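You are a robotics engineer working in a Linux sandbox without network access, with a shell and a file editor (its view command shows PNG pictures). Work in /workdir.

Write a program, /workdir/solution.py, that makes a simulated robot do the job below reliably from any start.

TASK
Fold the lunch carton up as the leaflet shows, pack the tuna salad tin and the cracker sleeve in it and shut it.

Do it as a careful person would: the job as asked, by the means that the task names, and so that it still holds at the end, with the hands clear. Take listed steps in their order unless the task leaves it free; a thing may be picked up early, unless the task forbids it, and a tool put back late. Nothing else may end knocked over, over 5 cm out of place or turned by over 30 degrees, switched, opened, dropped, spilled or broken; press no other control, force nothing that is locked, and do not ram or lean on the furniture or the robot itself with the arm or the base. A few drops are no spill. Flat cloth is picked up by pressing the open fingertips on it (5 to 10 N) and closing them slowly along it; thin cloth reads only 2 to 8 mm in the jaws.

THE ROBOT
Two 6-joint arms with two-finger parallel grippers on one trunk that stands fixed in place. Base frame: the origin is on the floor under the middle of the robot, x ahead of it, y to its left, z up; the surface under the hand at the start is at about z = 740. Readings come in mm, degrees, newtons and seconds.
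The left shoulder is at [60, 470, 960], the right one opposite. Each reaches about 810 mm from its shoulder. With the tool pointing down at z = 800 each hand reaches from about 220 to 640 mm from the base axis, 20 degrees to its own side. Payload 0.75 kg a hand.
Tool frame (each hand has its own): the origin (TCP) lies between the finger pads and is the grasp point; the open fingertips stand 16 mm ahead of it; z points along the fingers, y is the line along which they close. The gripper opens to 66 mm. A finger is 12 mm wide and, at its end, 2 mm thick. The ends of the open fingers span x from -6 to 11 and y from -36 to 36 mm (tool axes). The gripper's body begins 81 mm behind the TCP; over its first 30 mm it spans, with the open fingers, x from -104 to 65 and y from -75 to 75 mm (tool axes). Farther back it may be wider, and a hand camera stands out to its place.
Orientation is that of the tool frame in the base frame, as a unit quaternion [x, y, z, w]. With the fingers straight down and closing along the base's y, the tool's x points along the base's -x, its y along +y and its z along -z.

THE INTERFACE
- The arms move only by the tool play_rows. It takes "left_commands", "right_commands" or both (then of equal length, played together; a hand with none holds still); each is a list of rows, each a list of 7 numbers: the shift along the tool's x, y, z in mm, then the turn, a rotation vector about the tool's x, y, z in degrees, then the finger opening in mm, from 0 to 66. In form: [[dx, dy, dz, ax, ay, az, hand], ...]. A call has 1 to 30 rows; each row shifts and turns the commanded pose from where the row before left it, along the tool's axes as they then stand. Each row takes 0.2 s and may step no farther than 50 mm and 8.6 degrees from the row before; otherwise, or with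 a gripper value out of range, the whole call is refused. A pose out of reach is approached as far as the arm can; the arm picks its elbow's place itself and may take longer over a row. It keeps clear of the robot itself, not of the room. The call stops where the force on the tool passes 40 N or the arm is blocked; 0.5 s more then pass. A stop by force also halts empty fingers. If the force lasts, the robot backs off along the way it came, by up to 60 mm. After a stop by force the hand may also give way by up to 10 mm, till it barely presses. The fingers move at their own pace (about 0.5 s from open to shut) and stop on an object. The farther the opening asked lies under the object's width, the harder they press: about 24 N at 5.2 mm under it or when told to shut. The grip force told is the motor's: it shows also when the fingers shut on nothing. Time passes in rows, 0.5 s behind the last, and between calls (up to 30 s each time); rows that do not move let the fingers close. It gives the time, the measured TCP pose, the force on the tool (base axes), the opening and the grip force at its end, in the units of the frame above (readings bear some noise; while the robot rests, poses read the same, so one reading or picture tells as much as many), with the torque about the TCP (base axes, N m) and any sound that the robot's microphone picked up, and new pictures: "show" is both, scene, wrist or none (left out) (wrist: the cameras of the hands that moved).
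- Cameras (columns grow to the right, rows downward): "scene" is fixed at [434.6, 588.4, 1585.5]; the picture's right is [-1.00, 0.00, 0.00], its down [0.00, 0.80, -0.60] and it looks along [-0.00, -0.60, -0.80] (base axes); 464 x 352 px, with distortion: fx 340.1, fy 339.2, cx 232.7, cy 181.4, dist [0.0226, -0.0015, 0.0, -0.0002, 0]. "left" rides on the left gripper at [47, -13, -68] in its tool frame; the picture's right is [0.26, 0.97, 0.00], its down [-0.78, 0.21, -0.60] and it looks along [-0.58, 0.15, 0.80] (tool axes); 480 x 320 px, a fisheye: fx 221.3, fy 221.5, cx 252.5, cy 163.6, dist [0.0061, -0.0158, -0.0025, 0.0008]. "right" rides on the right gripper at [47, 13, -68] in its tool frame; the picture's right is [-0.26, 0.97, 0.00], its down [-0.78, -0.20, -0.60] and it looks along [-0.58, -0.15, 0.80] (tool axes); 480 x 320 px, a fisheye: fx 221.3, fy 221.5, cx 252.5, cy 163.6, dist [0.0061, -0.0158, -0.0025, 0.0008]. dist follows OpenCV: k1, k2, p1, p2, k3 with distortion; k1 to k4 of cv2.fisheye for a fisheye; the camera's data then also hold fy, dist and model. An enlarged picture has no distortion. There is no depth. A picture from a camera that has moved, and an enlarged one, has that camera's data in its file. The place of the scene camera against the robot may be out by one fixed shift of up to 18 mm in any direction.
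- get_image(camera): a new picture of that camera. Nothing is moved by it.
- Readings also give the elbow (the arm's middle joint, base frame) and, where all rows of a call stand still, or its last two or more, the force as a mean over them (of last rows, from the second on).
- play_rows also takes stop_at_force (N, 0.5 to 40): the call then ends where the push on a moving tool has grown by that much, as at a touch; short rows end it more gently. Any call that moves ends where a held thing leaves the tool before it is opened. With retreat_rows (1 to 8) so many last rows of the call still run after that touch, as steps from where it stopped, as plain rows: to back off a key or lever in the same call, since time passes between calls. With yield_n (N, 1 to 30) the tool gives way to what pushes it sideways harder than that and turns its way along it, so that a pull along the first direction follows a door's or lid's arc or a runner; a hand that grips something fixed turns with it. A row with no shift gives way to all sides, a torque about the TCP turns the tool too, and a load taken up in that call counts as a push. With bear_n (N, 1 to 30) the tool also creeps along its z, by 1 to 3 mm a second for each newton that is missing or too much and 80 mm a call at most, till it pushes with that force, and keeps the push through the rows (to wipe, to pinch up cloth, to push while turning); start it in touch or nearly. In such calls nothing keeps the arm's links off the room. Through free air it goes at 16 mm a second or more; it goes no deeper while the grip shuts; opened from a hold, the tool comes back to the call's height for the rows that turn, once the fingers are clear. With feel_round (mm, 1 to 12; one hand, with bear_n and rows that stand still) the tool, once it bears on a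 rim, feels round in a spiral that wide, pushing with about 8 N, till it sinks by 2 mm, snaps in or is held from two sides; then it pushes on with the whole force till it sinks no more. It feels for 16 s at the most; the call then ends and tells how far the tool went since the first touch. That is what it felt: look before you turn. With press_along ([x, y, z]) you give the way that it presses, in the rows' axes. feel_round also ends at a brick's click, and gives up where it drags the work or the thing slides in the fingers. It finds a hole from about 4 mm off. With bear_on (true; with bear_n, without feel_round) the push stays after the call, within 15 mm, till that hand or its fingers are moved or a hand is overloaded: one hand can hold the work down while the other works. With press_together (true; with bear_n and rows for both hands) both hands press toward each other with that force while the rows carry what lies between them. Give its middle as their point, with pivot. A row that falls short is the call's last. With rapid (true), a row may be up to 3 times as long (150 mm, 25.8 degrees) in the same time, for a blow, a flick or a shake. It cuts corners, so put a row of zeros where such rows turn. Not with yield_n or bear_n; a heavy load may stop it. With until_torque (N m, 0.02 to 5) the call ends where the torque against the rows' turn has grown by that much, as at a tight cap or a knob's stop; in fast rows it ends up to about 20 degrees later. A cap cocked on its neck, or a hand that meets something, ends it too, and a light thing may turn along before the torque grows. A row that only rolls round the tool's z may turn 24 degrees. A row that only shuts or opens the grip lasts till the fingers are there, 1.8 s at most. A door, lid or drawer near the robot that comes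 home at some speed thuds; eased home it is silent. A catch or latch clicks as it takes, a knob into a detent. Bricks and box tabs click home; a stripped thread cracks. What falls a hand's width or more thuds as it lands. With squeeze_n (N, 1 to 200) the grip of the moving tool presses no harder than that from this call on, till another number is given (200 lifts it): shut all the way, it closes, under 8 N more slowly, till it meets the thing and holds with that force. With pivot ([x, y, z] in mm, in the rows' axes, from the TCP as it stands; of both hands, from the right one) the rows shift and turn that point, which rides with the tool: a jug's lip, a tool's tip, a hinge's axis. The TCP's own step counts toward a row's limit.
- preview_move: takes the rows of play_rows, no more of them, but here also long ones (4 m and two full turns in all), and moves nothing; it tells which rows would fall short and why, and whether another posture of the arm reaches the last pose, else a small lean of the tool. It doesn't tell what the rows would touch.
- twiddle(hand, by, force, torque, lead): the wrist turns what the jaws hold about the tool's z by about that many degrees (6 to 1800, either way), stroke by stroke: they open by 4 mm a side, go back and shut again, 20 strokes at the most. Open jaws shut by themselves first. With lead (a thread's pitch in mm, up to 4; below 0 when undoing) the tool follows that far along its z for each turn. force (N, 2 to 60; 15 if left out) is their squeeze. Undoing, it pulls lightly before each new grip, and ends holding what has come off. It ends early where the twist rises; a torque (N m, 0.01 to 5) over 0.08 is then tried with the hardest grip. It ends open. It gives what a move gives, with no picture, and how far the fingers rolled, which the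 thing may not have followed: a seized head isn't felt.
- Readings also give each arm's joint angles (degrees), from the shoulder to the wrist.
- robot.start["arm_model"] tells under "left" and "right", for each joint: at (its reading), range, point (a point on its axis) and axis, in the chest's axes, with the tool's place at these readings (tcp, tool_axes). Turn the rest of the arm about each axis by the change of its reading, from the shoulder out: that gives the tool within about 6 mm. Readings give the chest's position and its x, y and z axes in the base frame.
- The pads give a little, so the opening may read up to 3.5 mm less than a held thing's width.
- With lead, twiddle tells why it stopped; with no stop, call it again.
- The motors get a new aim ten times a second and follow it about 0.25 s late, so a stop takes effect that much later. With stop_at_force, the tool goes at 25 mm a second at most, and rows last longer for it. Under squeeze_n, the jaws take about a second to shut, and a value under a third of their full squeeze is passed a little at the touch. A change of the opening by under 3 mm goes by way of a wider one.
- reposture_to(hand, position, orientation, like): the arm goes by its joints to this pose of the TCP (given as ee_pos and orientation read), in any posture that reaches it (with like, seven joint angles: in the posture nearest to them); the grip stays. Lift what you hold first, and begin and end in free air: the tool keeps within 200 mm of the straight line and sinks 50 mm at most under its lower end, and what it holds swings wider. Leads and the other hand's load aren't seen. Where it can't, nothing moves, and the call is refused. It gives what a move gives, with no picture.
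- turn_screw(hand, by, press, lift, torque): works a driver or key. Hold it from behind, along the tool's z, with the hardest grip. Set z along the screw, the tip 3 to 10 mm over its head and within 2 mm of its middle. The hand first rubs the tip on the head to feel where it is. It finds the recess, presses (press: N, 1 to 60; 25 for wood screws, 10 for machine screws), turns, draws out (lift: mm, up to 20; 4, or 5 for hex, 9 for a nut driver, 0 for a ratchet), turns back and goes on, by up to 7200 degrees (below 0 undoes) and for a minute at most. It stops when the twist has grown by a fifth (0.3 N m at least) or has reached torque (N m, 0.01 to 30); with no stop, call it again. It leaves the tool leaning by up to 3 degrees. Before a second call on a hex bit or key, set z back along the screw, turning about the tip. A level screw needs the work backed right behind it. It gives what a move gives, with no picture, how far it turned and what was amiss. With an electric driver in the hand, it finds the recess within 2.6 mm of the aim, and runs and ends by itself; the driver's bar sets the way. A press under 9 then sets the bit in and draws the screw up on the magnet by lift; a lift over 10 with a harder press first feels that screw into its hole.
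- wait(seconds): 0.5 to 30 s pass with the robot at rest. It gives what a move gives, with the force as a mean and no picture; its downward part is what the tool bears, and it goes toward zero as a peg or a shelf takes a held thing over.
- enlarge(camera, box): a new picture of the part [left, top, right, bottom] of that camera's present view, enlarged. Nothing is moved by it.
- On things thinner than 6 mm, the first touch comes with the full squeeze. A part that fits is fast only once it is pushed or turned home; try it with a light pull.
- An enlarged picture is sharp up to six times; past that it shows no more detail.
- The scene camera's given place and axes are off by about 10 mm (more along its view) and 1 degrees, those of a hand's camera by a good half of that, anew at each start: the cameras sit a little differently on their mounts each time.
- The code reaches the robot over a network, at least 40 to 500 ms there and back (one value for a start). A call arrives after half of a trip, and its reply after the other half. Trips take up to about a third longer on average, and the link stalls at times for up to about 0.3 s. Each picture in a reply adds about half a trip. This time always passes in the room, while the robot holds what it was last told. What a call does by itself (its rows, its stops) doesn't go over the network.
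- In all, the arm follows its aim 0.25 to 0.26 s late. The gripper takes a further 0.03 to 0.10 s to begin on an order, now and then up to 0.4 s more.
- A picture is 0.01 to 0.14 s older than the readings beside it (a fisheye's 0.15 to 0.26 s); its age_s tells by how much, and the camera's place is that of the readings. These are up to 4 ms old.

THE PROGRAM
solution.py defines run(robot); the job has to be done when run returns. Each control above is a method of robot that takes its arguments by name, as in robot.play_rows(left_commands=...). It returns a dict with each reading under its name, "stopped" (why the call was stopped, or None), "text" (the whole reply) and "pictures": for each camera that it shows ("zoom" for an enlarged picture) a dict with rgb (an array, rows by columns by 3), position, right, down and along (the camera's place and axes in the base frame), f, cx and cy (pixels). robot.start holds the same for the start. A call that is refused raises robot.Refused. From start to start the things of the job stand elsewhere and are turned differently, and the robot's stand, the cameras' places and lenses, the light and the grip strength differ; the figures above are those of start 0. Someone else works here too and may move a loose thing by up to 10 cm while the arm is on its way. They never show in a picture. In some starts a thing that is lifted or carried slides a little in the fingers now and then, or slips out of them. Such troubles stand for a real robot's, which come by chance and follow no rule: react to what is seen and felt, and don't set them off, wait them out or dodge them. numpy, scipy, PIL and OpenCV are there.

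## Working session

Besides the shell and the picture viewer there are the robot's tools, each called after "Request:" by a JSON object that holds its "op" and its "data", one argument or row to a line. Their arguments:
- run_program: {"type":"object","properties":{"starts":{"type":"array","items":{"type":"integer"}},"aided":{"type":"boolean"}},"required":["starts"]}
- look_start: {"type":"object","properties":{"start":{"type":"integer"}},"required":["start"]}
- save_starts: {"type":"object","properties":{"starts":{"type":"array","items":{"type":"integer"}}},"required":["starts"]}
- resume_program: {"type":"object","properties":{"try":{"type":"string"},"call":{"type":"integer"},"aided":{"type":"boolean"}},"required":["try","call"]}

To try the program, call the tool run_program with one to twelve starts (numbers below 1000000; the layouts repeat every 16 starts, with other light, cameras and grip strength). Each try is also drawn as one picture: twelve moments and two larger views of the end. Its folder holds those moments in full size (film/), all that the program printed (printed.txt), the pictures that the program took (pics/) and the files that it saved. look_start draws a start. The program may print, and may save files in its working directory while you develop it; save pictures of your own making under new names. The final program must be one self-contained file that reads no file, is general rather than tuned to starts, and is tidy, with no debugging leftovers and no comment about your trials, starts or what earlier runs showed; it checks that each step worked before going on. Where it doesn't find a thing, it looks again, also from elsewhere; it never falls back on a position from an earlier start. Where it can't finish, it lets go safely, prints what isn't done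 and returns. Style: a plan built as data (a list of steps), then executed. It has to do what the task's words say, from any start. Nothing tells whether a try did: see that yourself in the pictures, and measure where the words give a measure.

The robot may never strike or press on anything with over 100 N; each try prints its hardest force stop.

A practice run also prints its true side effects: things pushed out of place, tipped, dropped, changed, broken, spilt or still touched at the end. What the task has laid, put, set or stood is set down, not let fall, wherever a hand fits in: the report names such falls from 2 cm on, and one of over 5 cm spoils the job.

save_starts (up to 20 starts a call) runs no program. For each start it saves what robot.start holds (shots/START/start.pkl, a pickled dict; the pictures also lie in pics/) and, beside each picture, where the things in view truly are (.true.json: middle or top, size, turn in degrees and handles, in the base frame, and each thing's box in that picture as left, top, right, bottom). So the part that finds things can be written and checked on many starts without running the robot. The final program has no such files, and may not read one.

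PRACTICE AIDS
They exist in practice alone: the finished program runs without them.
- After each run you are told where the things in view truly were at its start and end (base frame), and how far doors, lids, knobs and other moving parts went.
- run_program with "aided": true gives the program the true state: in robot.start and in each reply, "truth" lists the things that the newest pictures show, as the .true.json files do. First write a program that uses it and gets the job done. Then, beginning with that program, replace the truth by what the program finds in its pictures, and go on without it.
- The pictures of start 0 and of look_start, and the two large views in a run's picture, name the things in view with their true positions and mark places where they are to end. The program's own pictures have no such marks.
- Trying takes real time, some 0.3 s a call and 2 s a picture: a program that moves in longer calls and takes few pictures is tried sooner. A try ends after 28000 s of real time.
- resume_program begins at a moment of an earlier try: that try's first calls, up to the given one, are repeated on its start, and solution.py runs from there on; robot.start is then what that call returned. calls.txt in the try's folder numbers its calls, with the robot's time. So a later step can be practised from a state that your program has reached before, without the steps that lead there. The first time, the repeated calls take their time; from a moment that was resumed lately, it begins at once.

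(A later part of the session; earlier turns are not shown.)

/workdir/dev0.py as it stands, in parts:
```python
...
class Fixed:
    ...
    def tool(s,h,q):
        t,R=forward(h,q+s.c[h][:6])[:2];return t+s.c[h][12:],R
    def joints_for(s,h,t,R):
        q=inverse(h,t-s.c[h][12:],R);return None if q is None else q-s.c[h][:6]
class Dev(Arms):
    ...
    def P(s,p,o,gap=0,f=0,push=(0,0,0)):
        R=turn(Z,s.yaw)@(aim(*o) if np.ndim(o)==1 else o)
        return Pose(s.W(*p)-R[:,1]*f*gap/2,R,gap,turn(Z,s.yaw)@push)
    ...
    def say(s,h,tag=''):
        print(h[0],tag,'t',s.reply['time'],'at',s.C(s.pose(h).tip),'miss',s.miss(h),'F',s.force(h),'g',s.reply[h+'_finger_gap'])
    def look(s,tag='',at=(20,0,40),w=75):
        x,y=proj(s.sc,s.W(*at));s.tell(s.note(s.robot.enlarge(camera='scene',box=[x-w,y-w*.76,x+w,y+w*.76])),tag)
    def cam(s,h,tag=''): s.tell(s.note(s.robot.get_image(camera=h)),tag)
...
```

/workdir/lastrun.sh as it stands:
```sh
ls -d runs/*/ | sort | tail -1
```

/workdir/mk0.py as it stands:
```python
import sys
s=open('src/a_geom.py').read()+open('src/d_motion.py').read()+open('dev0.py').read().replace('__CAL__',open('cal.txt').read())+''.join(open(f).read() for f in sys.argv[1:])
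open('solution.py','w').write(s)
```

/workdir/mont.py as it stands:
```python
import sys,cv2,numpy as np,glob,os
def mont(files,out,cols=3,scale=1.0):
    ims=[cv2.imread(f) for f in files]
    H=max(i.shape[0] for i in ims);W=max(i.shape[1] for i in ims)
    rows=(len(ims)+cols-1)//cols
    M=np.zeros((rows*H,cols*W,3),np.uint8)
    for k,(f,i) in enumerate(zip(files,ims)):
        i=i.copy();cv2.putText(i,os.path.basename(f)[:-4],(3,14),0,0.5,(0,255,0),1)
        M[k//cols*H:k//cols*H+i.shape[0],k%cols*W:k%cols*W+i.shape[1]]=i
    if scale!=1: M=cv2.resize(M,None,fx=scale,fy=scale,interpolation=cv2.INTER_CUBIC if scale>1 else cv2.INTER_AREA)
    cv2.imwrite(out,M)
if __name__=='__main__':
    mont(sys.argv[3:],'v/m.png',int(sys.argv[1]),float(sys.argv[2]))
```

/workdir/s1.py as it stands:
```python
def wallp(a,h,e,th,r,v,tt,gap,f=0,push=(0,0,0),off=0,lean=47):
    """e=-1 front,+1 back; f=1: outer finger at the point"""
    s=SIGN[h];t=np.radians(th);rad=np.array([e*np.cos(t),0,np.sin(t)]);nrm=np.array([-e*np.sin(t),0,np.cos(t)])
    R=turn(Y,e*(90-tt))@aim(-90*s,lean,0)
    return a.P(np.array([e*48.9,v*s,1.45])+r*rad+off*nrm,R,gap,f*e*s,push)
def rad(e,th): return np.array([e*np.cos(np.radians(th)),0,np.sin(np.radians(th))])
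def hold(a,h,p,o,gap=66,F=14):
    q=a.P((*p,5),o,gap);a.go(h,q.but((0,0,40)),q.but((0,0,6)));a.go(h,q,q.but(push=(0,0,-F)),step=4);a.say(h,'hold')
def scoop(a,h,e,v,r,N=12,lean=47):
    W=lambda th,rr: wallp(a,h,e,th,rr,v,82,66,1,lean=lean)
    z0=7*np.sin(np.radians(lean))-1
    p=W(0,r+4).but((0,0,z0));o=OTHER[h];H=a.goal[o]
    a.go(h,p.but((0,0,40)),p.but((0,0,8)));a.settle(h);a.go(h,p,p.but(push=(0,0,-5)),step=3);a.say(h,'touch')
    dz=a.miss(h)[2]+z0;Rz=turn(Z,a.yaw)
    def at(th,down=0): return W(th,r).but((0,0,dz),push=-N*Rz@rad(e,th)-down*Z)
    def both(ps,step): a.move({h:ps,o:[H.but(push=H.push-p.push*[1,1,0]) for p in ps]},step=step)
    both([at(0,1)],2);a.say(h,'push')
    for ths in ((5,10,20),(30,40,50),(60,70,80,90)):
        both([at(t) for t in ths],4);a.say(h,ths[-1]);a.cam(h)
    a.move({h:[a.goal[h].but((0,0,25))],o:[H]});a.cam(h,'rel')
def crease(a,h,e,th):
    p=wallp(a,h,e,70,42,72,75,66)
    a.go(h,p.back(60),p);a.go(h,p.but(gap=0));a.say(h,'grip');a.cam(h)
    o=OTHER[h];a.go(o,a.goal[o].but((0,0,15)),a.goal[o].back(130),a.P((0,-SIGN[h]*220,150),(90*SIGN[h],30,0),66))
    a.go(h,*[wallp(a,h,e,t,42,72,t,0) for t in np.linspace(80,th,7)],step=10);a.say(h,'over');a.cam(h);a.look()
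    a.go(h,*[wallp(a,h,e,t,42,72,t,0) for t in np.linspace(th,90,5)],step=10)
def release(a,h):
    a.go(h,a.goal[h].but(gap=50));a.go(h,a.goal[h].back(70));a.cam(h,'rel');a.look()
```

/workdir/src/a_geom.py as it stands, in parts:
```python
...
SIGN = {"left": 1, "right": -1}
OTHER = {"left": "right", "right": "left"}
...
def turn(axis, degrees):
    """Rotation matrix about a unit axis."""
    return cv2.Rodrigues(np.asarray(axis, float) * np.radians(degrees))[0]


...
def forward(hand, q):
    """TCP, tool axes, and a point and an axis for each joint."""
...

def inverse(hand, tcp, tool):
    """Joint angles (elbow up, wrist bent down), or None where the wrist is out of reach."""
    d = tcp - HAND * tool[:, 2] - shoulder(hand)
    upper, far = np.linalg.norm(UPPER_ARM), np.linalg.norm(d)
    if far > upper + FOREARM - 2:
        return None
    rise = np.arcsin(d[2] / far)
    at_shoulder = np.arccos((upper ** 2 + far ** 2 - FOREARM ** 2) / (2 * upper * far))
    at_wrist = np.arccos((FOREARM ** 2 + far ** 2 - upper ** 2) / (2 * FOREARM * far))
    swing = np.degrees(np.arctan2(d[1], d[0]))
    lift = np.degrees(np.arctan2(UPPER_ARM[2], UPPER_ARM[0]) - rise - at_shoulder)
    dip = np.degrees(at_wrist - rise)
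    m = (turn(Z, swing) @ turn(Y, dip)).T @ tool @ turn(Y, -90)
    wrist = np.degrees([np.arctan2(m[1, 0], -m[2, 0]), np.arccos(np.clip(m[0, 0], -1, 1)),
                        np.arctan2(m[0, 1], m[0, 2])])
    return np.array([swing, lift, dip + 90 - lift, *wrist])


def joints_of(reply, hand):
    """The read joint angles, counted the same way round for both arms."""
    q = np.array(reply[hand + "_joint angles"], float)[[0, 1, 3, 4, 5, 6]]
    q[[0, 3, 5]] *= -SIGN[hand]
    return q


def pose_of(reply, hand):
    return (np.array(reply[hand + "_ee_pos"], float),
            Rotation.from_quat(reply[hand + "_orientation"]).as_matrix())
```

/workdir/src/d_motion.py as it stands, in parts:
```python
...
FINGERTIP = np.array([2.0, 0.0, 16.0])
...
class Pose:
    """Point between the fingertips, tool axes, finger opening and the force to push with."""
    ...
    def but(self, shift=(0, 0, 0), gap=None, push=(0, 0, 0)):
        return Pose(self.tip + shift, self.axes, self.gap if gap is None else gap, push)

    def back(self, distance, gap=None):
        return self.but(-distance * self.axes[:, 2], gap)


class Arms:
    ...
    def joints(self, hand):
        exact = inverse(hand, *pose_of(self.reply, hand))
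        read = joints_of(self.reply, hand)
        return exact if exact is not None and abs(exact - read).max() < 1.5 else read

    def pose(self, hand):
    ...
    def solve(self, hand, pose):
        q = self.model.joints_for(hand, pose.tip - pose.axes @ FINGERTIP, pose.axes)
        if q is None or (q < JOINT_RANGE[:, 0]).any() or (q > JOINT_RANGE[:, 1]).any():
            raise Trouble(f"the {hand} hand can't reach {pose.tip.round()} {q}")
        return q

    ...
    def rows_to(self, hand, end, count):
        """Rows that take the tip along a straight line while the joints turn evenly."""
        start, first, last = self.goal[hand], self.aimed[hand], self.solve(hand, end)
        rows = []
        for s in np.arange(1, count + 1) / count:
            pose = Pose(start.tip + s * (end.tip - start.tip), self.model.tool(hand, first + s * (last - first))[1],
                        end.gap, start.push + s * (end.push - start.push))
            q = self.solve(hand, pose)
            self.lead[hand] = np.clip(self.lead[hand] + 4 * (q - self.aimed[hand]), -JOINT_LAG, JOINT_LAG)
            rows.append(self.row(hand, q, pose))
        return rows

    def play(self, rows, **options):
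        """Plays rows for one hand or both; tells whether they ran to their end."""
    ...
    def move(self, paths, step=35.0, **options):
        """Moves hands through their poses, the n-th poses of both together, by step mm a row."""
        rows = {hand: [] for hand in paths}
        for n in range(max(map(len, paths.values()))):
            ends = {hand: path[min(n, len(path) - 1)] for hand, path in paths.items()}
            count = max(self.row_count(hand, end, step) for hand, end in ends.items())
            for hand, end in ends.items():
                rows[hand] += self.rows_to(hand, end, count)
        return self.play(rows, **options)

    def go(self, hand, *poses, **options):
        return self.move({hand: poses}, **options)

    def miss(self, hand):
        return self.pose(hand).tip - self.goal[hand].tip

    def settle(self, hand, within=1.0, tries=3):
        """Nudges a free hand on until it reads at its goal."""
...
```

View /workdir/v/m.png

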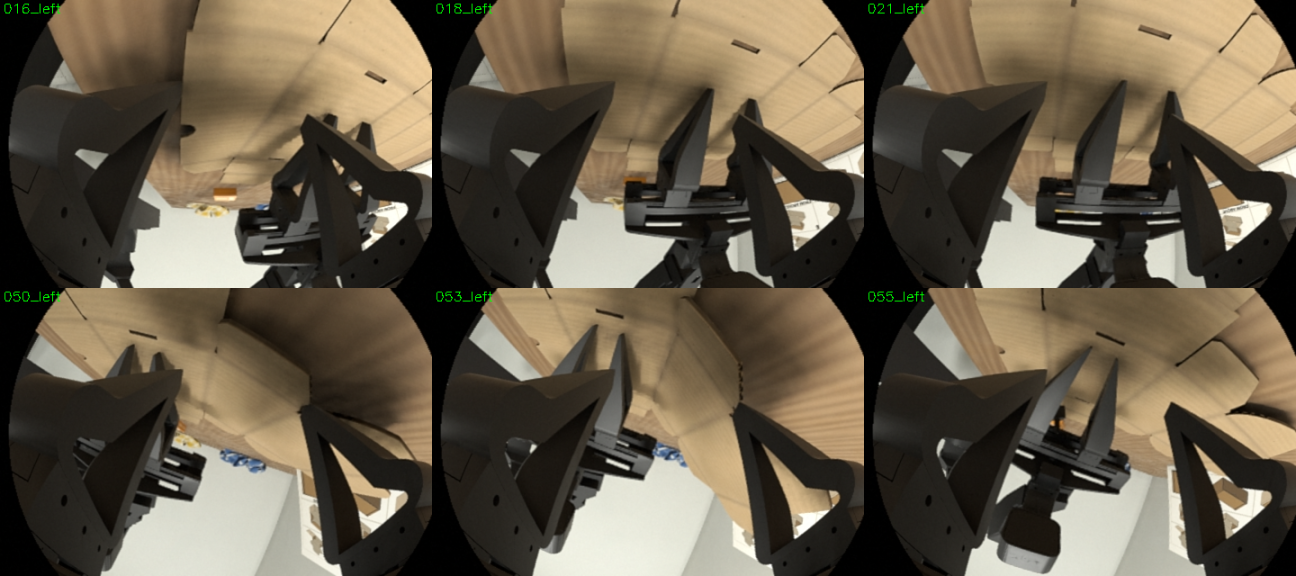

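```bash
cd /workdir && python3 - <<'E'
s=open('src/a_geom.py').read()
s=s.replace('''def inverse(hand, tcp, tool):
    """Joint angles (elbow up, wrist bent down), or None where the wrist is out of reach."""''','''def inverse(hand, tcp, tool, forearm_roll=0.0):
    """Joint angles with the forearm rolled nearest to the given angle, or None if out of reach."""''')
s=s.replace('''    return np.array([swing, lift, dip + 90 - lift, *wrist])''','''    if abs(wrist[0] - forearm_roll) > 90:
        wrist = (wrist * [1, -1, 1] + [0, 180, 0]) % 360 - 180
    return np.array([swing, lift, dip + 90 - lift, *wrist])''')
open('src/a_geom.py','w').write(s)
s=open('src/d_motion.py').read()
s=s.replace('''        exact = inverse(hand, *pose_of(self.reply, hand))
        read = joints_of(self.reply, hand)
        return exact if exact is not None and abs(exact - read).max() < 1.5 else read
''','''        return joints_of(self.reply, hand)
''')
s=s.replace('''pose.tip - pose.axes @ FINGERTIP, pose.axes)''','''pose.tip - pose.axes @ FINGERTIP, pose.axes, 0.25 * self.aimed[hand][3])''')
s=s.replace('''            pose = Pose(start.tip + s * (end.tip - start.tip), self.model.tool(hand, first + s * (last - first))[1],
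                        end.gap, start.push + s * (end.push - start.push))
            q = self.solve(hand, pose)
''','''            tip, q = start.tip + s * (end.tip - start.tip), first + s * (last - first)
            for _ in range(4):
                tcp, axes = self.model.tool(hand, q)
                points, joint_axes = forward(hand, q)[2:]
                levers = np.cross(joint_axes[:3], tip - points[:3]).T
                q[:3] += np.degrees(np.linalg.solve(levers, tip - tcp - axes @ FINGERTIP))
            pose = Pose(tip, axes, end.gap, start.push + s * (end.push - start.push))
''')
s=s.replace('''        return self.play(rows, **options)

''','''        if not self.play(rows, **options):
            return False
        for hand in paths:
            if abs(self.joints(hand)[3] - self.aimed[hand][3]) > 45:
                print("BRANCH", hand, self.joints(hand), self.aimed[hand])
        return True

''')
open('src/d_motion.py','w').write(s)
s=open('dev0.py').read()
s=s.replace("def joints_for(s,h,t,R):","def joints_for(s,h,t,R,r):").replace("inverse(h,t-s.c[h][12:],R)","inverse(h,t-s.c[h][12:],R,r)")
open('dev0.py','w').write(s)
s=open('s1.py').read()
i=s.index('def scoop');j=s.index('def crease')
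s=s[:i]+'''def scoop(a,h,e,v,r,N=12,lean=47,top=50):
    W=lambda th,rr: wallp(a,h,e,th,rr,v,80,66,1,lean=lean)
    z0=7*np.sin(np.radians(lean))-2
    p=W(0,r+4).but((0,0,z0));o=OTHER[h];H=a.goal[o]
    a.go(h,p.but((0,0,40)),p.but((0,0,12)));a.settle(h);a.go(h,p,p.but(push=(0,0,-5)),step=3);a.say(h,'touch')
    dz=a.miss(h)[2]+z0;Rz=turn(Z,a.yaw)
    def at(th,down=0): return W(th,r).but((0,0,dz),push=-N*Rz@rad(e,th)-down*Z)
    def both(ps,step): a.move({h:ps,o:[H.but(push=H.push-p.push*[.6,.6,0]) for p in ps]},step=step)
    both([at(0,2)]*3+[at(t) for t in range(10,top+1,10)],6);a.say(h,top);a.cam(h)
    a.move({h:[W(top,r+25)],o:[H]});a.cam(h,'rel')
'''+s[j:]
open('s1.py','w').write(s)
E
cat > e.py <<'E'
def run(robot):
    a=Dev(robot);P=a.P
    a.move({'left':[P((-60,180,120),(-90,45,0),66)],'right':[P((0,-40,120),(90,35,0),40)]})
    hold(a,'right',(15,45),(90,45,0),40,22)
    scoop(a,'left',-1,55,62.2);scoop(a,'left',-1,55,62.2,top=100)
    crease(a,'left',-1,135);release(a,'left')
    a.move({'left':[P((60,180,120),(-90,45,0),66)],'right':[P((0,-40,120),(90,35,0),10)]})
    hold(a,'right',(0,85),(90,45,0),10,22)
    scoop(a,'left',1,92,60);scoop(a,'left',1,92,60,top=100)
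    crease(a,'left',1,135);release(a,'left')
E
python3 mk0.py s1.py e.py
```

```text
(no output)
```

Request:
{"op": "run_program", "data": {
  "starts": [0],
  "aided": true
}}

```text
start 0: the program ran to its end; ended at 109 s after 66 calls; force stops 0; side effects: none; picture: runs/020_start0/film.png
truly, at the start (base frame, mm): lunch carton middle [382.0, -1.0, 741.0], turned -92.0 degrees; tuna salad tin middle [433.0, 342.0, 749.0], turned -69.0 degrees; lunch carton inside top [386.0, -1.0, 743.0], turned -92.0 degrees; cracker sleeve middle [360.0, -313.0, 749.0], turned -81.0 degrees; lunch carton left front ear middle [306.0, 102.0, 741.0], turned to -0.0 degrees (shut 90.0, open 0.0); lunch carton left outer wall middle [386.0, 114.0, 741.0], turned to -0.0 degrees (shut 90.0, open 0.0); lunch carton left wall top middle [387.0, 148.0, 741.0], turned to -0.0 degrees (shut 90.0, open 0.0); lunch carton left inner wall middle [388.0, 182.0, 741.0], turned to -0.0 degrees (shut 90.0, open 0.0); lunch carton right wall top middle [377.0, -151.0, 741.0], turned to -0.0 degrees (shut 90.0, open 0.0); lunch carton right front ear middle [300.0, -100.0, 741.0], turned to -0.0 degrees (shut 90.0, open 0.0); lunch carton right inner wall middle [376.0, -185.0, 741.0], turned to -0.0 degrees (shut 90.0, open 0.0); lunch carton right outer wall middle [378.0, -116.0, 741.0], turned to -0.0 degrees (shut 90.0, open 0.0); lunch carton front wall middle [302.0, 1.0, 741.0], turned to 0.0 degrees (shut 90.0, open 0.0); lunch carton left back ear middle [464.0, 97.0, 741.0], turned to 0.0 degrees (shut 90.0, open 0.0); lunch carton right back ear middle [458.0, -105.0, 741.0], turned to 0.0 degrees (shut 90.0, open 0.0); lunch carton back wall middle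 [463.0, -4.0, 741.0], turned to -0.0 degrees (shut 90.0, open 0.0)
truly, at the end (base frame, mm): lunch carton middle [394.0, -15.0, 742.0], turned -94.0 degrees; tuna salad tin middle [433.0, 342.0, 749.0], turned -69.0 degrees; lunch carton inside top [398.0, -15.0, 743.0], turned -94.0 degrees; cracker sleeve middle [360.0, -313.0, 749.0], turned -81.0 degrees; lunch carton left back ear middle [473.0, 78.0, 763.0], turned to 32.9 degrees (shut 90.0, open 0.0); lunch carton left wall top middle [403.0, 135.0, 742.0], turned to -0.1 degrees (shut 90.0, open 0.0); lunch carton left outer wall middle [401.0, 100.0, 742.0], turned to 0.3 degrees (shut 90.0, open 0.0); lunch carton left inner wall middle [405.0, 169.0, 742.0], turned to -0.1 degrees (shut 90.0, open 0.0); lunch carton left lid wing middle [551.0, 71.0, 780.0], turned to -1.4 degrees (shut 90.0, open 0.0); lunch carton left front ear middle [325.0, 91.0, 757.0], turned to -0.1 degrees (shut 90.0, open 0.0); lunch carton back wall middle [472.0, -20.0, 753.0], turned to 21.1 degrees (shut 90.0, open 0.0); lunch carton right inner wall middle [382.0, -198.0, 742.0], turned to -0.1 degrees (shut 90.0, open 0.0); lunch carton lid middle [546.0, -24.0, 781.0], turned to -0.5 degrees (shut 90.0, open 0.0); lunch carton right wall top middle [385.0, -164.0, 742.0], turned to -0.1 degrees (shut 90.0, open 0.0); lunch carton right outer wall middle [387.0, -130.0, 742.0], turned to 0.1 degrees (shut 90.0, open 0.0); lunch carton front wall middle [318.0, -10.0, 757.0], turned to 30.2 degrees (shut 90.0, open 0.0)
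truly, parts that move: lunch carton left front ear turns from 90 (shut) to 0 (open) degrees: -0 at the start, -0.1 to -0 on the way, -0.1 at the end; lunch carton left outer wall turns from 90 (shut) to 0 (open) degrees: -0 at the start, -0 to 0.6 on the way, 0.3 at the end; lunch carton left wall top turns from 90 (shut) to 0 (open) degrees: -0 at the start, -0.1 to -0 on the way, -0.1 at the end; lunch carton left inner wall turns from 90 (shut) to 0 (open) degrees: -0 at the start, -0.1 to -0 on the way, -0.1 at the end; lunch carton right wall top turns from 90 (shut) to 0 (open) degrees: -0 at the start, -0.1 to -0 on the way, -0.1 at the end; lunch carton right front ear turns from 90 (shut) to 0 (open) degrees: -0 at the start, -0 to -0 on the way, -0 at the end; lunch carton right inner wall turns from 90 (shut) to 0 (open) degrees: -0 at the start, -0.1 to -0 on the way, -0.1 at the end; lunch carton right outer wall turns from 90 (shut) to 0 (open) degrees: -0 at the start, -0 to 0.5 on the way, 0.1 at the end
r hold t 10.3 at [17.8 46.   5.1] miss [2.8 0.9 0.1] F [-0.1 -1.8 22.7] g 40.2
l touch t 20.3 at [-80.8  56.3   9.4] miss [ 1.9  1.2 -0.9] F [-2.8  3.7  8. ] g 65.6
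l 50 t 23.6 at [-42.5  68.8  46.2] miss [ 14.3  13.3 -10.9] F [-1.3 -0.8 -4.1] g 66.0
  LOOK  [382.  -1.] -2.1 0 F=5
  LOOK rel [382.  -1.] -2.1 0 F=5
l touch t 28.3 at [-83.7  54.8   9.2] miss [-1.1 -0.2 -1.1] F [-5.1 10.4 13.7] g 66.0
l 100 t 33.6 at [-30.5  53.4  50.2] miss [-24.9  -0.7 -20.2] F [-10.4   4.7   3.6] g 66.0
  LOOK  [387.  -3.] -3.4 0 F=70
  LOOK rel [395.7 -10.3] -7.3 0 F=34
l grip t 38.5 at [-59.2  71.   41.4] miss [ 3.9 -1.5  0.4] F [-0.8  1.3  1.4] g 0.0
  LOOK  [395.7 -10.3] -7.3 0 F=30
l over t 45.7 at [-17.7  71.4  31.7] miss [ 1.4 -0.7  0.5] F [-7.8  3.9  2.5] g 0.0
  LOOK  [394.2 -13.7] -6.8 0 F=30
  LOOK  [394.2 -13.7] -6.8 0 F=30
  LOOK rel [394.2 -13.7] -6.8 0 F=30
  LOOK  [394.2 -13.7] -6.8 0 F=30
r hold t 60.9 at [-1.8 86.2  5. ] miss [-1.7  1.4 -0. ] F [-5.3 -8.  24.3] g 9.5
l touch t 67.1 at [81.8 91.9 10.8] miss [ 1.4 -0.3  0.5] F [-6.2  3.3  8. ] g 65.2
l 50 t 70.4 at [59.5 99.3 51.2] miss [ 5.4  6.7 -5.5] F [16.  -4.4  1.5] g 66.0
  LOOK  [397.2 -11. ] -3.7 0 B=39 F=30 lbe=14
  LOOK rel [397.2 -11. ] -3.7 0 B=9 F=30 L=-1 lbe=-1
l touch t 77.5 at [81.9 92.  10.2] miss [ 1.5 -0.1 -0.1] F [-3.7  4.   8.2] g 64.9
l 100 t 82.8 at [ 4.6 99.8 51.7] miss [ -0.8   7.8 -17.5] F [ 6.2 -3.4 -4.6] g 65.9
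  LOOK  [397.2 -11. ] -3.7 0 B=22 F=30 lbe=33 llw=-1
  LOOK rel [397.2 -11. ] -3.7 0 B=22 F=30 lbe=33 llw=-1
l grip t 87.1 at [62.5 67.7 41.4] miss [-1.  -4.2  0.5] F [-4.8  3.2  1.8] g 0.0
  LOOK  [397.  -10.8] -4.1 0 B=22 F=30 lbe=33 llw=-1
l over t 99.9 at [18.9 71.4 30.2] miss [-0.4 -0.6 -0.9] F [ 2.5 -0.1  1.4] g 0.0
  LOOK  [394. -15.] -3.5 0 B=21 F=30 lbe=33 llw=-1
  LOOK  [394. -15.] -3.5 0 B=21 F=30 lbe=33 llw=-1
  LOOK rel [394. -15.] -3.5 0 B=21 F=30 lbe=33 llw=-1
  LOOK  [394. -15.] -3.5 0 B=21 F=30 lbe=33 llw=-1
```

```bash
cd /workdir && d=$(./lastrun.sh); head -c -1900 $d/printed.txt | cut -c1-150; python3 mont.py 2 1 $(ls $d/pics/*zoom.png)
```

```text
r hold t 10.3 at [17.8 46.   5.1] miss [2.8
```

View /workdir/v/m.png

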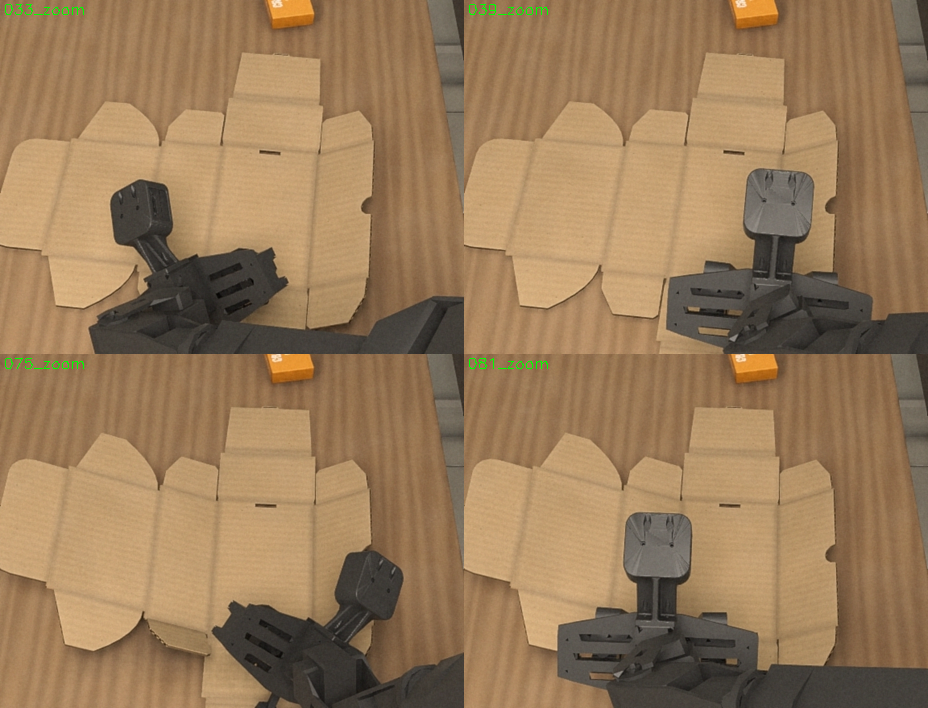

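```bash
cd /workdir && python3 - <<'E'
s=open('s1.py').read()
i=s.index('def scoop')
s=s[:i]+'''def scoop(a,h,e,v,r,N=12,lean=47,top=75,follow=.6):
    W=lambda th,rr: wallp(a,h,e,th,rr,v,80+follow*th,66,1,lean=lean)
    z0=7*np.sin(np.radians(lean))-2
    p=W(0,r+3).but((0,0,z0));o=OTHER[h];H=a.goal[o]
    a.go(h,p.but((0,0,40)),p.but((0,0,12)));a.settle(h);a.go(h,p,p.but(push=(0,0,-5)),step=3);a.say(h,'touch')
    dz=a.miss(h)[2]+z0;Rz=turn(Z,a.yaw)
    def at(th,lift=4): return W(th,r).but(dz*Rz@rad(e,90+follow*th),push=Rz@(lift*rad(e,th+90)-N*rad(e,th)))
    def both(ps,step): a.move({h:ps,o:[H.but(push=H.push-p.push*[.8,.8,0]) for p in ps]},step=step)
    both([at(0,-3)]*3,6);a.say(h,'push')
    both([at(t) for t in np.linspace(5,top,8)],8);a.say(h,top);a.cam(h)
    both([W(top-30,r+25)],10);a.cam(h,'rel')
def crease(a,h,e,th,r=42,v=70):
    t0=a.ang['FB'[e>0]];tt=60
    off=np.clip(33-(r*np.tan(np.radians(tt-t0))+14),-25,0)
    p=wallp(a,h,e,tt,r,v,tt,66,off=off,lean=55)
    a.go(h,p.back(75),p.back(60));a.go(h,p,step=12);a.say(h,'in');a.cam(h)
    a.go(h,*[wallp(a,h,e,tt+10*k,r,v,tt+10*k,66*(1-k),off=off*(1-k),lean=55,push=5*k*rad(e,150)) for k in np.linspace(.1,1,10)],step=5);a.say(h,'grip');a.cam(h)
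    o=OTHER[h];a.go(o,a.goal[o].but((0,0,15)),a.goal[o].back(130),a.P((0,-SIGN[h]*220,150),(90*SIGN[h],30,0),66))
    a.go(h,*[wallp(a,h,e,t,r,v,t,0) for t in np.linspace(80,th,7)],step=10);a.say(h,'over');a.cam(h);a.look()
    a.go(h,*[wallp(a,h,e,t,r,v,t,0) for t in np.linspace(th,90,5)],step=10)
def release(a,h):
    a.go(h,a.goal[h].but(gap=50));a.go(h,a.goal[h].back(70));a.cam(h,'rel');a.look()
'''
open('s1.py','w').write(s)
E
cat > e.py <<'E'
def run(robot):
    a=Dev(robot);P=a.P
    a.move({'left':[P((-60,180,120),(-90,45,0),66)],'right':[P((0,-40,120),(90,35,0),10)]})
    hold(a,'right',(10,45),(90,45,0),10,22)
    for k in range(3):
        if a.ang['F']<18: scoop(a,'left',-1,65,62.2)
    crease(a,'left',-1,135);release(a,'left')
    a.move({'left':[P((60,180,120),(-90,45,0),66)],'right':[P((0,-40,120),(90,35,0),10)]})
    hold(a,'right',(-10,75),(90,45,0),0,22)
    for k in range(3):
        if a.ang['B']<18: scoop(a,'left',1,92,60)
    crease(a,'left',1,135);release(a,'left')
E
python3 mk0.py s1.py e.py
```

```text
(no output)
```

Request:
{"op": "run_program", "data": {
  "starts": [0],
  "aided": true
}}

```text
start 0: the program ran to its end; ended at 131 s after 66 calls; force stops 0; side effects: none; picture: runs/021_start0/film.png
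truly, at the start (base frame, mm): lunch carton middle [382.0, -1.0, 741.0], turned -92.0 degrees; tuna salad tin middle [433.0, 342.0, 749.0], turned -69.0 degrees; lunch carton inside top [386.0, -1.0, 743.0], turned -92.0 degrees; cracker sleeve middle [360.0, -313.0, 749.0], turned -81.0 degrees; lunch carton left front ear middle [306.0, 102.0, 741.0], turned to -0.0 degrees (shut 90.0, open 0.0); lunch carton left outer wall middle [386.0, 114.0, 741.0], turned to -0.0 degrees (shut 90.0, open 0.0); lunch carton left wall top middle [387.0, 148.0, 741.0], turned to -0.0 degrees (shut 90.0, open 0.0); lunch carton left inner wall middle [388.0, 182.0, 741.0], turned to -0.0 degrees (shut 90.0, open 0.0); lunch carton right wall top middle [377.0, -151.0, 741.0], turned to -0.0 degrees (shut 90.0, open 0.0); lunch carton right front ear middle [300.0, -100.0, 741.0], turned to -0.0 degrees (shut 90.0, open 0.0); lunch carton right inner wall middle [376.0, -185.0, 741.0], turned to -0.0 degrees (shut 90.0, open 0.0); lunch carton right outer wall middle [378.0, -116.0, 741.0], turned to -0.0 degrees (shut 90.0, open 0.0); lunch carton front wall middle [302.0, 1.0, 741.0], turned to 0.0 degrees (shut 90.0, open 0.0); lunch carton left back ear middle [464.0, 97.0, 741.0], turned to 0.0 degrees (shut 90.0, open 0.0); lunch carton right back ear middle [458.0, -105.0, 741.0], turned to 0.0 degrees (shut 90.0, open 0.0); lunch carton back wall middle [463.0, -4.0, 741.0], turned to -0.0 degrees (shut 90.0, open 0.0)
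truly, at the end (base frame, mm): lunch carton middle [289.0, 41.0, 742.0], turned -99.0 degrees; tuna salad tin middle [433.0, 342.0, 749.0], turned -69.0 degrees; lunch carton inside top [293.0, 41.0, 743.0], turned -99.0 degrees; cracker sleeve middle [360.0, -313.0, 749.0], turned -81.0 degrees; lunch carton left back ear middle [374.0, 125.0, 767.0], turned to 44.0 degrees (shut 90.0, open 0.0); lunch carton left lid wing middle [452.0, 112.0, 785.0], turned to -1.3 degrees (shut 90.0, open 0.0); lunch carton left outer wall middle [307.0, 155.0, 742.0], turned to 0.0 degrees (shut 90.0, open 0.0); lunch carton left wall top middle [312.0, 189.0, 742.0], turned to -0.0 degrees (shut 90.0, open 0.0); lunch carton left inner wall middle [317.0, 223.0, 742.0], turned to -0.0 degrees (shut 90.0, open 0.0); lunch carton left front ear middle [240.0, 151.0, 767.0], turned to -1.4 degrees (shut 90.0, open 0.0); lunch carton back wall middle [366.0, 29.0, 754.0], turned to 23.9 degrees (shut 90.0, open 0.0); lunch carton lid middle [438.0, 18.0, 786.0], turned to -0.2 degrees (shut 90.0, open 0.0); lunch carton right lid wing middle [423.0, -76.0, 785.0], turned to 0.3 degrees (shut 90.0, open 0.0); lunch carton front wall middle [224.0, 51.0, 768.0], turned to 56.2 degrees (shut 90.0, open 0.0); lunch carton tuck flap middle [506.0, 8.0, 815.0], turned to -0.0 degrees (shut 90.0, open 0.0); lunch carton right back ear middle [349.0, -71.0, 754.0], turned to 0.6 degrees (shut 90.0, open 0.0)
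truly, parts that move: lunch carton left front ear turns from 90 (shut) to 0 (open) degrees: -0 at the start, -1.4 to 0.2 on the way, -1.4 at the end; lunch carton left outer wall turns from 90 (shut) to 0 (open) degrees: -0 at the start, -0 to 0.9 on the way, 0 at the end; lunch carton left wall top turns from 90 (shut) to 0 (open) degrees: -0 at the start, -0 to -0 on the way, -0 at the end; lunch carton left inner wall turns from 90 (shut) to 0 (open) degrees: -0 at the start, -0 to -0 on the way, -0 at the end; lunch carton right wall top turns from 90 (shut) to 0 (open) degrees: -0 at the start, -0 to -0 on the way, -0 at the end; lunch carton right front ear turns from 90 (shut) to 0 (open) degrees: -0 at the start, -0 to -0 on the way, -0 at the end; lunch carton right inner wall turns from 90 (shut) to 0 (open) degrees: -0 at the start, -0 to -0 on the way, -0 at the end; lunch carton right outer wall turns from 90 (shut) to 0 (open) degrees: -0 at the start, -0 to 0.9 on the way, 0.9 at the end
r hold t 10.6 at [12.  46.6  5.8] miss [2.  1.6 0.8] F [-3.4 -4.  23.5] g 10.0
l touch t 17.8 at [-80.2  64.9   9.8] miss [ 1.4 -0.2 -0.5] F [-2.5  5.9 12.9] g 66.0
l push t 19.0 at [-78.8  65.2   9.7] miss [-0.2  0.2 -0.1] F [-15.1   8.2  12.3] g 66.0
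l 75 t 23.5 at [-41.1  65.1  43.4] miss [-5.   0.3 -1.1] F [-13.7   7.9  15.1] g 66.1
  LOOK  [382.8  -1. ] -1.9 0 F=69
  LOOK rel [383.  -1.] -2.1 0 F=33
l in t 30.9 at [-73.6  70.6  36.8] miss [-1.8  0.7  0.1] F [-1.7  2.3  3.6] g 66.0
  LOOK  [383.  -1.] -2.1 0 F=33
l grip t 33.9 at [-65.4  68.6  41.2] miss [-2.2 -1.3  0.3] F [-3.2 -0.9 -3.9] g 2.4
  LOOK  [383.  -1.] -2.1 0 F=69
l over t 41.8 at [-14.7  71.3  33. ] miss [4.6 1.1 1.9] F [-5.4  2.9  3.9] g 2.5
  LOOK  [389.    0.9] -1.2 1 F=132
  LOOK  [389.    0.9] -1.2 1 F=132
  LOOK rel [390.8   0.8] -1.1 0 F=70 lbe=1 low=1 rbe=1
  LOOK  [390.8   0.8] -1.1 0 F=70 lbe=1 low=1 rbe=1
r hold t 57.2 at [-10.4  75.1   5.4] miss [-0.4  0.1  0.4] F [-5.6 -8.5 24.9] g 0.0
l touch t 63.5 at [82.1 92.6 10.6] miss [2.8 0.5 0.3] F [-5.2  2.9  7.3] g 65.6
l push t 64.8 at [78.2 93.4 10.7] miss [1.8 1.3 0.1] F [18.2 -2.  -3.4] g 66.0
l 75 t 74.3 at [16.  89.9 25.3] miss [-19.   -1.8 -17.6] F [ 3.6 -2.8 -1.3] g 65.8
  LOOK  [395.    2.7] 0.7 0 B=14 F=66 L=-1 lbe=5 lfe=-1 llw=1 rbe=1
  LOOK rel [395.   3.] 0.8 0 B=14 F=66 L=-1 lbe=5 lfe=-1 llw=1 rbe=1
l touch t 87.4 at [79.1 93.8 10.4] miss [-0.3  1.8  0.1] F [-8.4  6.   9.1] g 65.0
l push t 88.7 at [73.1 93.8 11. ] miss [-3.3  1.8  0.6] F [13.   0.2 -0.8] g 66.0
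l 75 t 98.5 at [15.7 92.1 24.7] miss [-19.4  -0.2 -18. ] F [ 4.  -2.4  0.5] g 65.5
  LOOK  [395.    4.2] 1.3 0 B=24 F=66 L=-1 lbe=84 lfe=-1 llw=1 rbe=1 row=1
  LOOK rel [395.    4.2] 1.3 0 B=22 F=66 L=-1 lbe=47 lfe=-1 llw=1 rbe=1 row=1
l in t 108.8 at [83.8 76.7 30.8] miss [ 1.8  6.8 -0.1] F [-7.8  7.4  4.2] g 65.8
  LOOK  [395.   4.] 0.8 0 B=10 F=66 L=-1 lbe=44 lfe=-1 llw=-2 row=1
l grip t 111.7 at [80.2 80.6 50.8] miss [16.7 10.9  9.9] F [12.6  1.1 -1.1] g 6.2
  LOOK  [393.8   3.7] 0.4 0 B=56 F=66 L=-3 lbe=17 lfe=-1 llw=-17 row=1
  TEXT ['stopped in row 17 (left hand): the held thing left the tool; the commanded pose is now the measured one']
l over t 118.8 at [34.1 67.7 42.9] miss [0. 0. 0.] F [ 0.1 -0.3  2.5] g 0.0
  LOOK  [299.1  36.7] -12.3 24 B=25 F=66 lbe=44 llw=-1 rbe=1
  LOOK  [299.1  36.7] -12.3 24 B=25 F=66 lbe=44 llw=-1 rbe=1
  LOOK rel [289.2  41.1] -8.9 0 B=24 F=56 lbe=44 lfe=-1 llw=-1
  LOOK  [289.2  41.1] -8.9 0 B=24 F=56 lbe=44 lfe=-1 llw=-1
```

```bash
cd /workdir && d=$(./lastrun.sh); head -c -1900 $d/printed.txt | cut -c1-150; python3 mont.py 2 1 $(ls $d/pics/*zoom.png)
```

```text
r hold t 10.6 at [12.  46.6  5.8] miss [2.  1.6 0.8] F [-3.4 -4.  23.5] g 10.0
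l touch t 17.8 at [-80.2  64.9   9.8] miss [ 1.4 -0.2 -0.5] F [-2.5  5.9 12.9] g 66.0
l push t 19.0 at [-78.8  65.2   9.7] miss [-0.2  0.2 -0.1] F [-15.1   8.2  12.3] g 66.0
l 75 t 23.5 at [-41.1  65.1  43.4] miss [-5.   0.3 -1.1] F [-13.7   7.9  15.1] g 66.1
  LOOK  [382.8  -1. ] -1.9 0 F=69
  LOOK rel [383.  -1.] -2.1 0 F=33
l in t 30.9 at [-73.6  70.6  36.8] miss [-1.8  0.7  0.1] F [-1.7  2.3  3.6] g 66.0
  LOOK  [383.  -1.] -2.1 0 F=33
l grip t 33.9 at [-65.4  68.6  41.2] miss [-2.2 -1.3  0.3] F [-3.2 -0.9 -3.9
```

View /workdir/v/m.png

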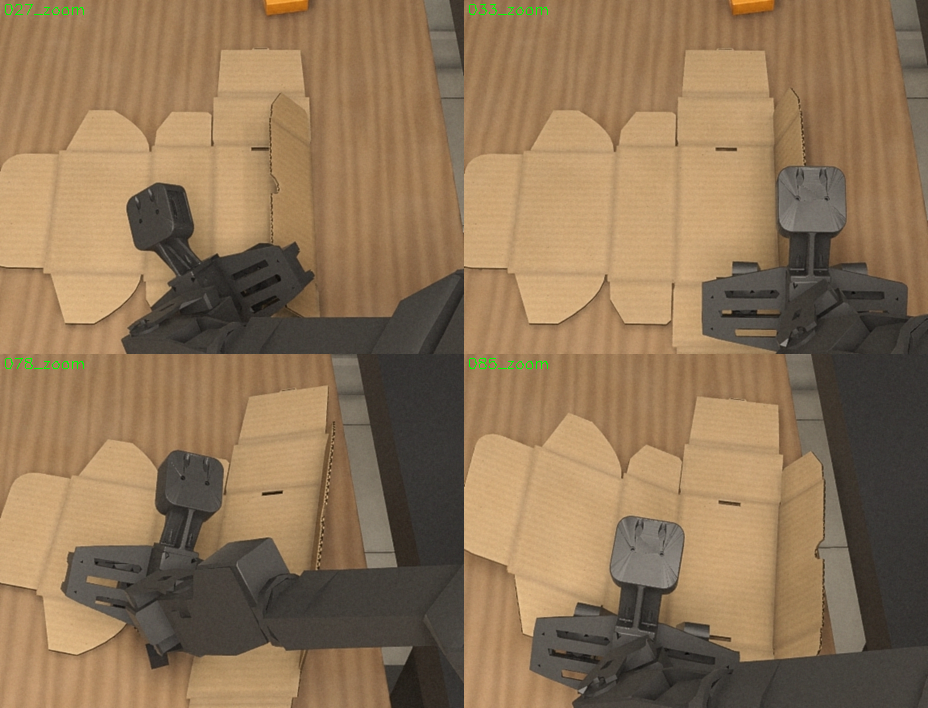

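```bash
cd /workdir && sed -n 14,26p runs/021_start0/calls.txt; cat > e.py <<'E'
def run(robot):
    a=Dev(robot);P=a.P;h='left';e=-1;r=42;v=70
    a.move({'left':[P((-60,180,120),(-90,45,0),66)],'right':[P((0,-40,120),(90,35,0),10)]})
    hold(a,'right',(10,45),(90,45,0),10,22)
    for k in range(3):
        if a.ang['F']<18: scoop(a,'left',-1,65,62.2)
    crease(a,'left',-1,135)
    a.go(h,a.goal[h].but(gap=60));a.cam(h,'rel')
    def over(th):
        a.go(h,wallp(a,h,e,80,r,v,80,60));a.go(h,a.goal[h].but(gap=0))
        a.go(h,*[wallp(a,h,e,t,r,v,t,0) for t in np.linspace(90,th,5)],step=10)
    for w in (0,0,30,0):
        over(135)
        if w: robot.wait(seconds=w)
        a.cam(h,'held %d'%w)
        a.go(h,*[wallp(a,h,e,t,r,v,t,0) for t in np.linspace(125,80,5)],step=10)
        a.go(h,a.goal[h].but(gap=60));a.cam(h,'rel');robot.wait(seconds=20);a.cam(h,'rel 20')
    for th in (150,162,174):
        over(135);o='right'
        Q=lambda t,off,F=0: a.P(np.array([-48.9,-30,1.45])+50*rad(e,t)-off*rad(e,t+90),(90,25,0),0,push=(0,0,-F))
        a.go(o,Q(135,40).but((0,0,40)),Q(135,20));a.go(o,Q(135,4),Q(135,4,8),step=5)
        a.go(h,a.goal[h].but(gap=14));a.go(h,a.goal[h].back(80),step=12);a.go(h,a.goal[h].but((0,0,40)))
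        a.go(o,*[Q(t,4,8) for t in np.linspace(140,th,4)],step=5);a.say(o);a.cam(o,'pressed')
        a.go(o,*[Q(t,4,3) for t in np.linspace(th,120,4)],Q(100,6),Q(80,10),step=5);a.go(o,a.goal[o].but((0,0,40)),P((0,-200,150),(90,30,0)));a.look('rel');robot.wait(seconds=20);a.look('rel 20')
        a.go(h,wallp(a,h,e,80,r,v,80,60).back(80))
    robot.wait(seconds=30);robot.wait(seconds=30);a.look('rel 80')
E
python3 mk0.py s1.py e.py
```

```text
14 30.9 s play_rows
15 31.1 s get_image
16 33.9 s play_rows
17 34.0 s get_image
18 37.0 s play_rows
19 41.8 s play_rows
20 42.0 s get_image
21 42.2 s enlarge
22 45.0 s play_rows
23 47.1 s play_rows
24 48.3 s play_rows
25 48.5 s get_image
26 48.7 s enlarge
```

Request:
{"op": "run_program", "data": {
  "starts": [0],
  "aided": true
}}

```text
start 0: the program crashed; ended at 271 s after 88 calls; force stops 0; side effects: lunch carton front is still touched; picture: runs/022_start0/film.png
truly, at the start (base frame, mm): lunch carton middle [382.0, -1.0, 741.0], turned -92.0 degrees; tuna salad tin middle [433.0, 342.0, 749.0], turned -69.0 degrees; lunch carton inside top [386.0, -1.0, 743.0], turned -92.0 degrees; cracker sleeve middle [360.0, -313.0, 749.0], turned -81.0 degrees; lunch carton left front ear middle [306.0, 102.0, 741.0], turned to -0.0 degrees (shut 90.0, open 0.0); lunch carton left outer wall middle [386.0, 114.0, 741.0], turned to -0.0 degrees (shut 90.0, open 0.0); lunch carton left wall top middle [387.0, 148.0, 741.0], turned to -0.0 degrees (shut 90.0, open 0.0); lunch carton left inner wall middle [388.0, 182.0, 741.0], turned to -0.0 degrees (shut 90.0, open 0.0); lunch carton right wall top middle [377.0, -151.0, 741.0], turned to -0.0 degrees (shut 90.0, open 0.0); lunch carton right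 front ear middle [300.0, -100.0, 741.0], turned to -0.0 degrees (shut 90.0, open 0.0); lunch carton right inner wall middle [376.0, -185.0, 741.0], turned to -0.0 degrees (shut 90.0, open 0.0); lunch carton right outer wall middle [378.0, -116.0, 741.0], turned to -0.0 degrees (shut 90.0, open 0.0); lunch carton front wall middle [302.0, 1.0, 741.0], turned to 0.0 degrees (shut 90.0, open 0.0); lunch carton left back ear middle [464.0, 97.0, 741.0], turned to 0.0 degrees (shut 90.0, open 0.0); lunch carton right back ear middle [458.0, -105.0, 741.0], turned to 0.0 degrees (shut 90.0, open 0.0); lunch carton back wall middle [463.0, -4.0, 741.0], turned to -0.0 degrees (shut 90.0, open 0.0)
truly, at the end (base frame, mm): lunch carton middle [523.0, 33.0, 741.0], turned -72.0 degrees; tuna salad tin middle [433.0, 342.0, 749.0], turned -69.0 degrees; lunch carton inside top [527.0, 34.0, 743.0], turned -72.0 degrees; cracker sleeve middle [360.0, -313.0, 749.0], turned -81.0 degrees; lunch carton front wall middle [490.0, 22.0, 770.0], turned to 115.6 degrees (shut 90.0, open 0.0); lunch carton right front ear middle [520.0, -75.0, 769.0], turned to -0.6 degrees (shut 90.0, open 0.0); lunch carton right outer wall middle [558.0, -77.0, 742.0], turned to 0.0 degrees (shut 90.0, open 0.0); lunch carton left front ear middle [458.0, 118.0, 768.0], turned to 0.6 degrees (shut 90.0, open 0.0); lunch carton left outer wall middle [488.0, 142.0, 742.0], turned to 0.0 degrees (shut 90.0, open 0.0); lunch carton left wall top middle [478.0, 175.0, 742.0], turned to 0.0 degrees (shut 90.0, open 0.0); lunch carton right wall top middle [569.0, -110.0, 742.0], turned to -0.0 degrees (shut 90.0, open 0.0); lunch carton left inner wall middle [467.0, 208.0, 742.0], turned to -0.0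 degrees (shut 90.0, open 0.0); lunch carton back wall middle [600.0, 57.0, 742.0], turned to 0.0 degrees (shut 90.0, open 0.0); lunch carton right back ear middle [629.0, -40.0, 742.0], turned to 0.2 degrees (shut 90.0, open 0.0); lunch carton left back ear middle [568.0, 153.0, 742.0], turned to 1.1 degrees (shut 90.0, open 0.0); lunch carton right inner wall middle [579.0, -143.0, 742.0], turned to -0.0 degrees (shut 90.0, open 0.0)
truly, parts that move: lunch carton left front ear turns from 90 (shut) to 0 (open) degrees: -0 at the start, -1.6 to 0.6 on the way, 0.6 at the end; lunch carton left outer wall turns from 90 (shut) to 0 (open) degrees: -0 at the start, -0 to 1 on the way, 0 at the end; lunch carton left wall top turns from 90 (shut) to 0 (open) degrees: -0 at the start, -0 to -0 on the way, 0 at the end; lunch carton left inner wall turns from 90 (shut) to 0 (open) degrees: -0 at the start, -0 to -0 on the way, -0 at the end; lunch carton right wall top turns from 90 (shut) to 0 (open) degrees: -0 at the start, -0 to -0 on the way, -0 at the end; lunch carton right front ear turns from 90 (shut) to 0 (open) degrees: -0 at the start, -0.6 to -0 on the way, -0.6 at the end; lunch carton right inner wall turns from 90 (shut) to 0 (open) degrees: -0 at the start, -0 to -0 on the way, -0 at the end; lunch carton right outer wall turns from 90 (shut) to 0 (open) degrees: -0 at the start, -0 to 0.1 on the way, 0 at the end
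-2.2  3.7  3.2] g 66.0
  LOOK  [382.   -0.8] -2.0 0 F=36
l grip t 36.6 at [-64.1  68.8  41.9] miss [-0.8 -1.1  1. ] F [-4.4 -1.1 -2.6] g 2.5
  LOOK  [382.   -0.8] -2.0 0 F=70
l over t 44.5 at [-14.9  70.1  32.6] miss [ 4.3 -0.   1.5] F [-5.3  2.7  4. ] g 2.6
  LOOK  [388.1  -0.1] -0.3 0 F=133 llw=1
  LOOK  [388.1  -0.1] -0.3 0 F=133 llw=1
  LOOK rel [389.   -1.3] -0.1 0 F=70 lbe=1 llw=1
  LOOK held 0 [392.1  -2.1] 0.9 0 F=133 lbe=1 llw=1
  LOOK rel [392.   -3.3] 0.7 0 F=73 lbe=1 llw=1 low=1
  LOOK rel 20 [392.   -3.3] 0.7 0 F=73 lbe=1 llw=1 low=1
  LOOK held 0 [394.   -2.9] 1.2 0 F=134 lbe=1 llw=1
  LOOK rel [395.   -4.2] 1.3 0 F=75 lbe=1 llw=1
  LOOK rel 20 [395.   -4.2] 1.3 0 F=75 lbe=1 llw=1
  LOOK held 30 [397.   -3.3] 1.9 0 F=135 lbe=1 llw=1
  LOOK rel [398.8  -4.7] 2.2 0 F=80 lbe=1 lfe=-1 llw=1
  LOOK rel 20 [398.8  -4.7] 2.2 0 F=80 lbe=1 lfe=-1 llw=1
  LOOK held 0 [400.   -4.2] 2.9 0 F=134 lbe=1 lfe=-1 llw=1
  LOOK rel [401.   -5.8] 2.8 0 F=80 lbe=1 llw=1 low=1
  LOOK rel 20 [401.   -5.8] 2.8 0 F=80 lbe=1 llw=1 low=1
r  t 223.5 at [-14.5 -35.3  18. ] miss [ -6.7  -5.6 -11.9] F [-5.4 -5.   2.6] g 0.0
  LOOK pressed [457.2   5.8] 7.0 0 F=88 lbe=1
  LOOK rel [507.3  18.8] 17.8 0 F=80 lbe=1 llw=1
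  LOOK rel 20 [507.3  18.8] 17.8 0 F=80 lbe=1 llw=1
Traceback (most recent call last):
  File "solution.py", line 343, in run
    a.go(o,*[Q(t,4,8) for t in np.linspace(140,th,4)],step=5);a.say(o);a.cam(o,'pressed')
    ~~~~^^^^^^^^^^^^^^^^^^^^^^^^^^^^^^^^^^^^^^^^^^^^^^^^^^^^^
  File "solution.py", line 225, in go
    return self.move({hand: poses}, **options)
           ~~~~~~~~~^^^^^^^^^^^^^^^^^^^^^^^^^^
  File "solution.py", line 214, in move
    count = max(self.row_count(hand, end, step) for hand, end in ends.items())
  File "solution.py", line 214, in <genexpr>
    count = max(self.row_count(hand, end, step) for hand, end in ends.items())
                ~~~~~~~~~~~~~~^^^^^^^^^^^^^^^^^
  File "solution.py", line 173, in row_count
    swing = abs(self.solve(hand, end) - self.aimed[hand]).max()
                ~~~~~~~~~~^^^^^^^^^^^
  File "solution.py", line 159, in solve
    raise Trouble(f"the {hand} hand can't reach {pose.tip.round()} {q}")
<run_path>.Trouble: the right hand can't reach [511. -11. 766.] [ 37.9  71.1  25.9  24.7  73.5 -72.6]
```

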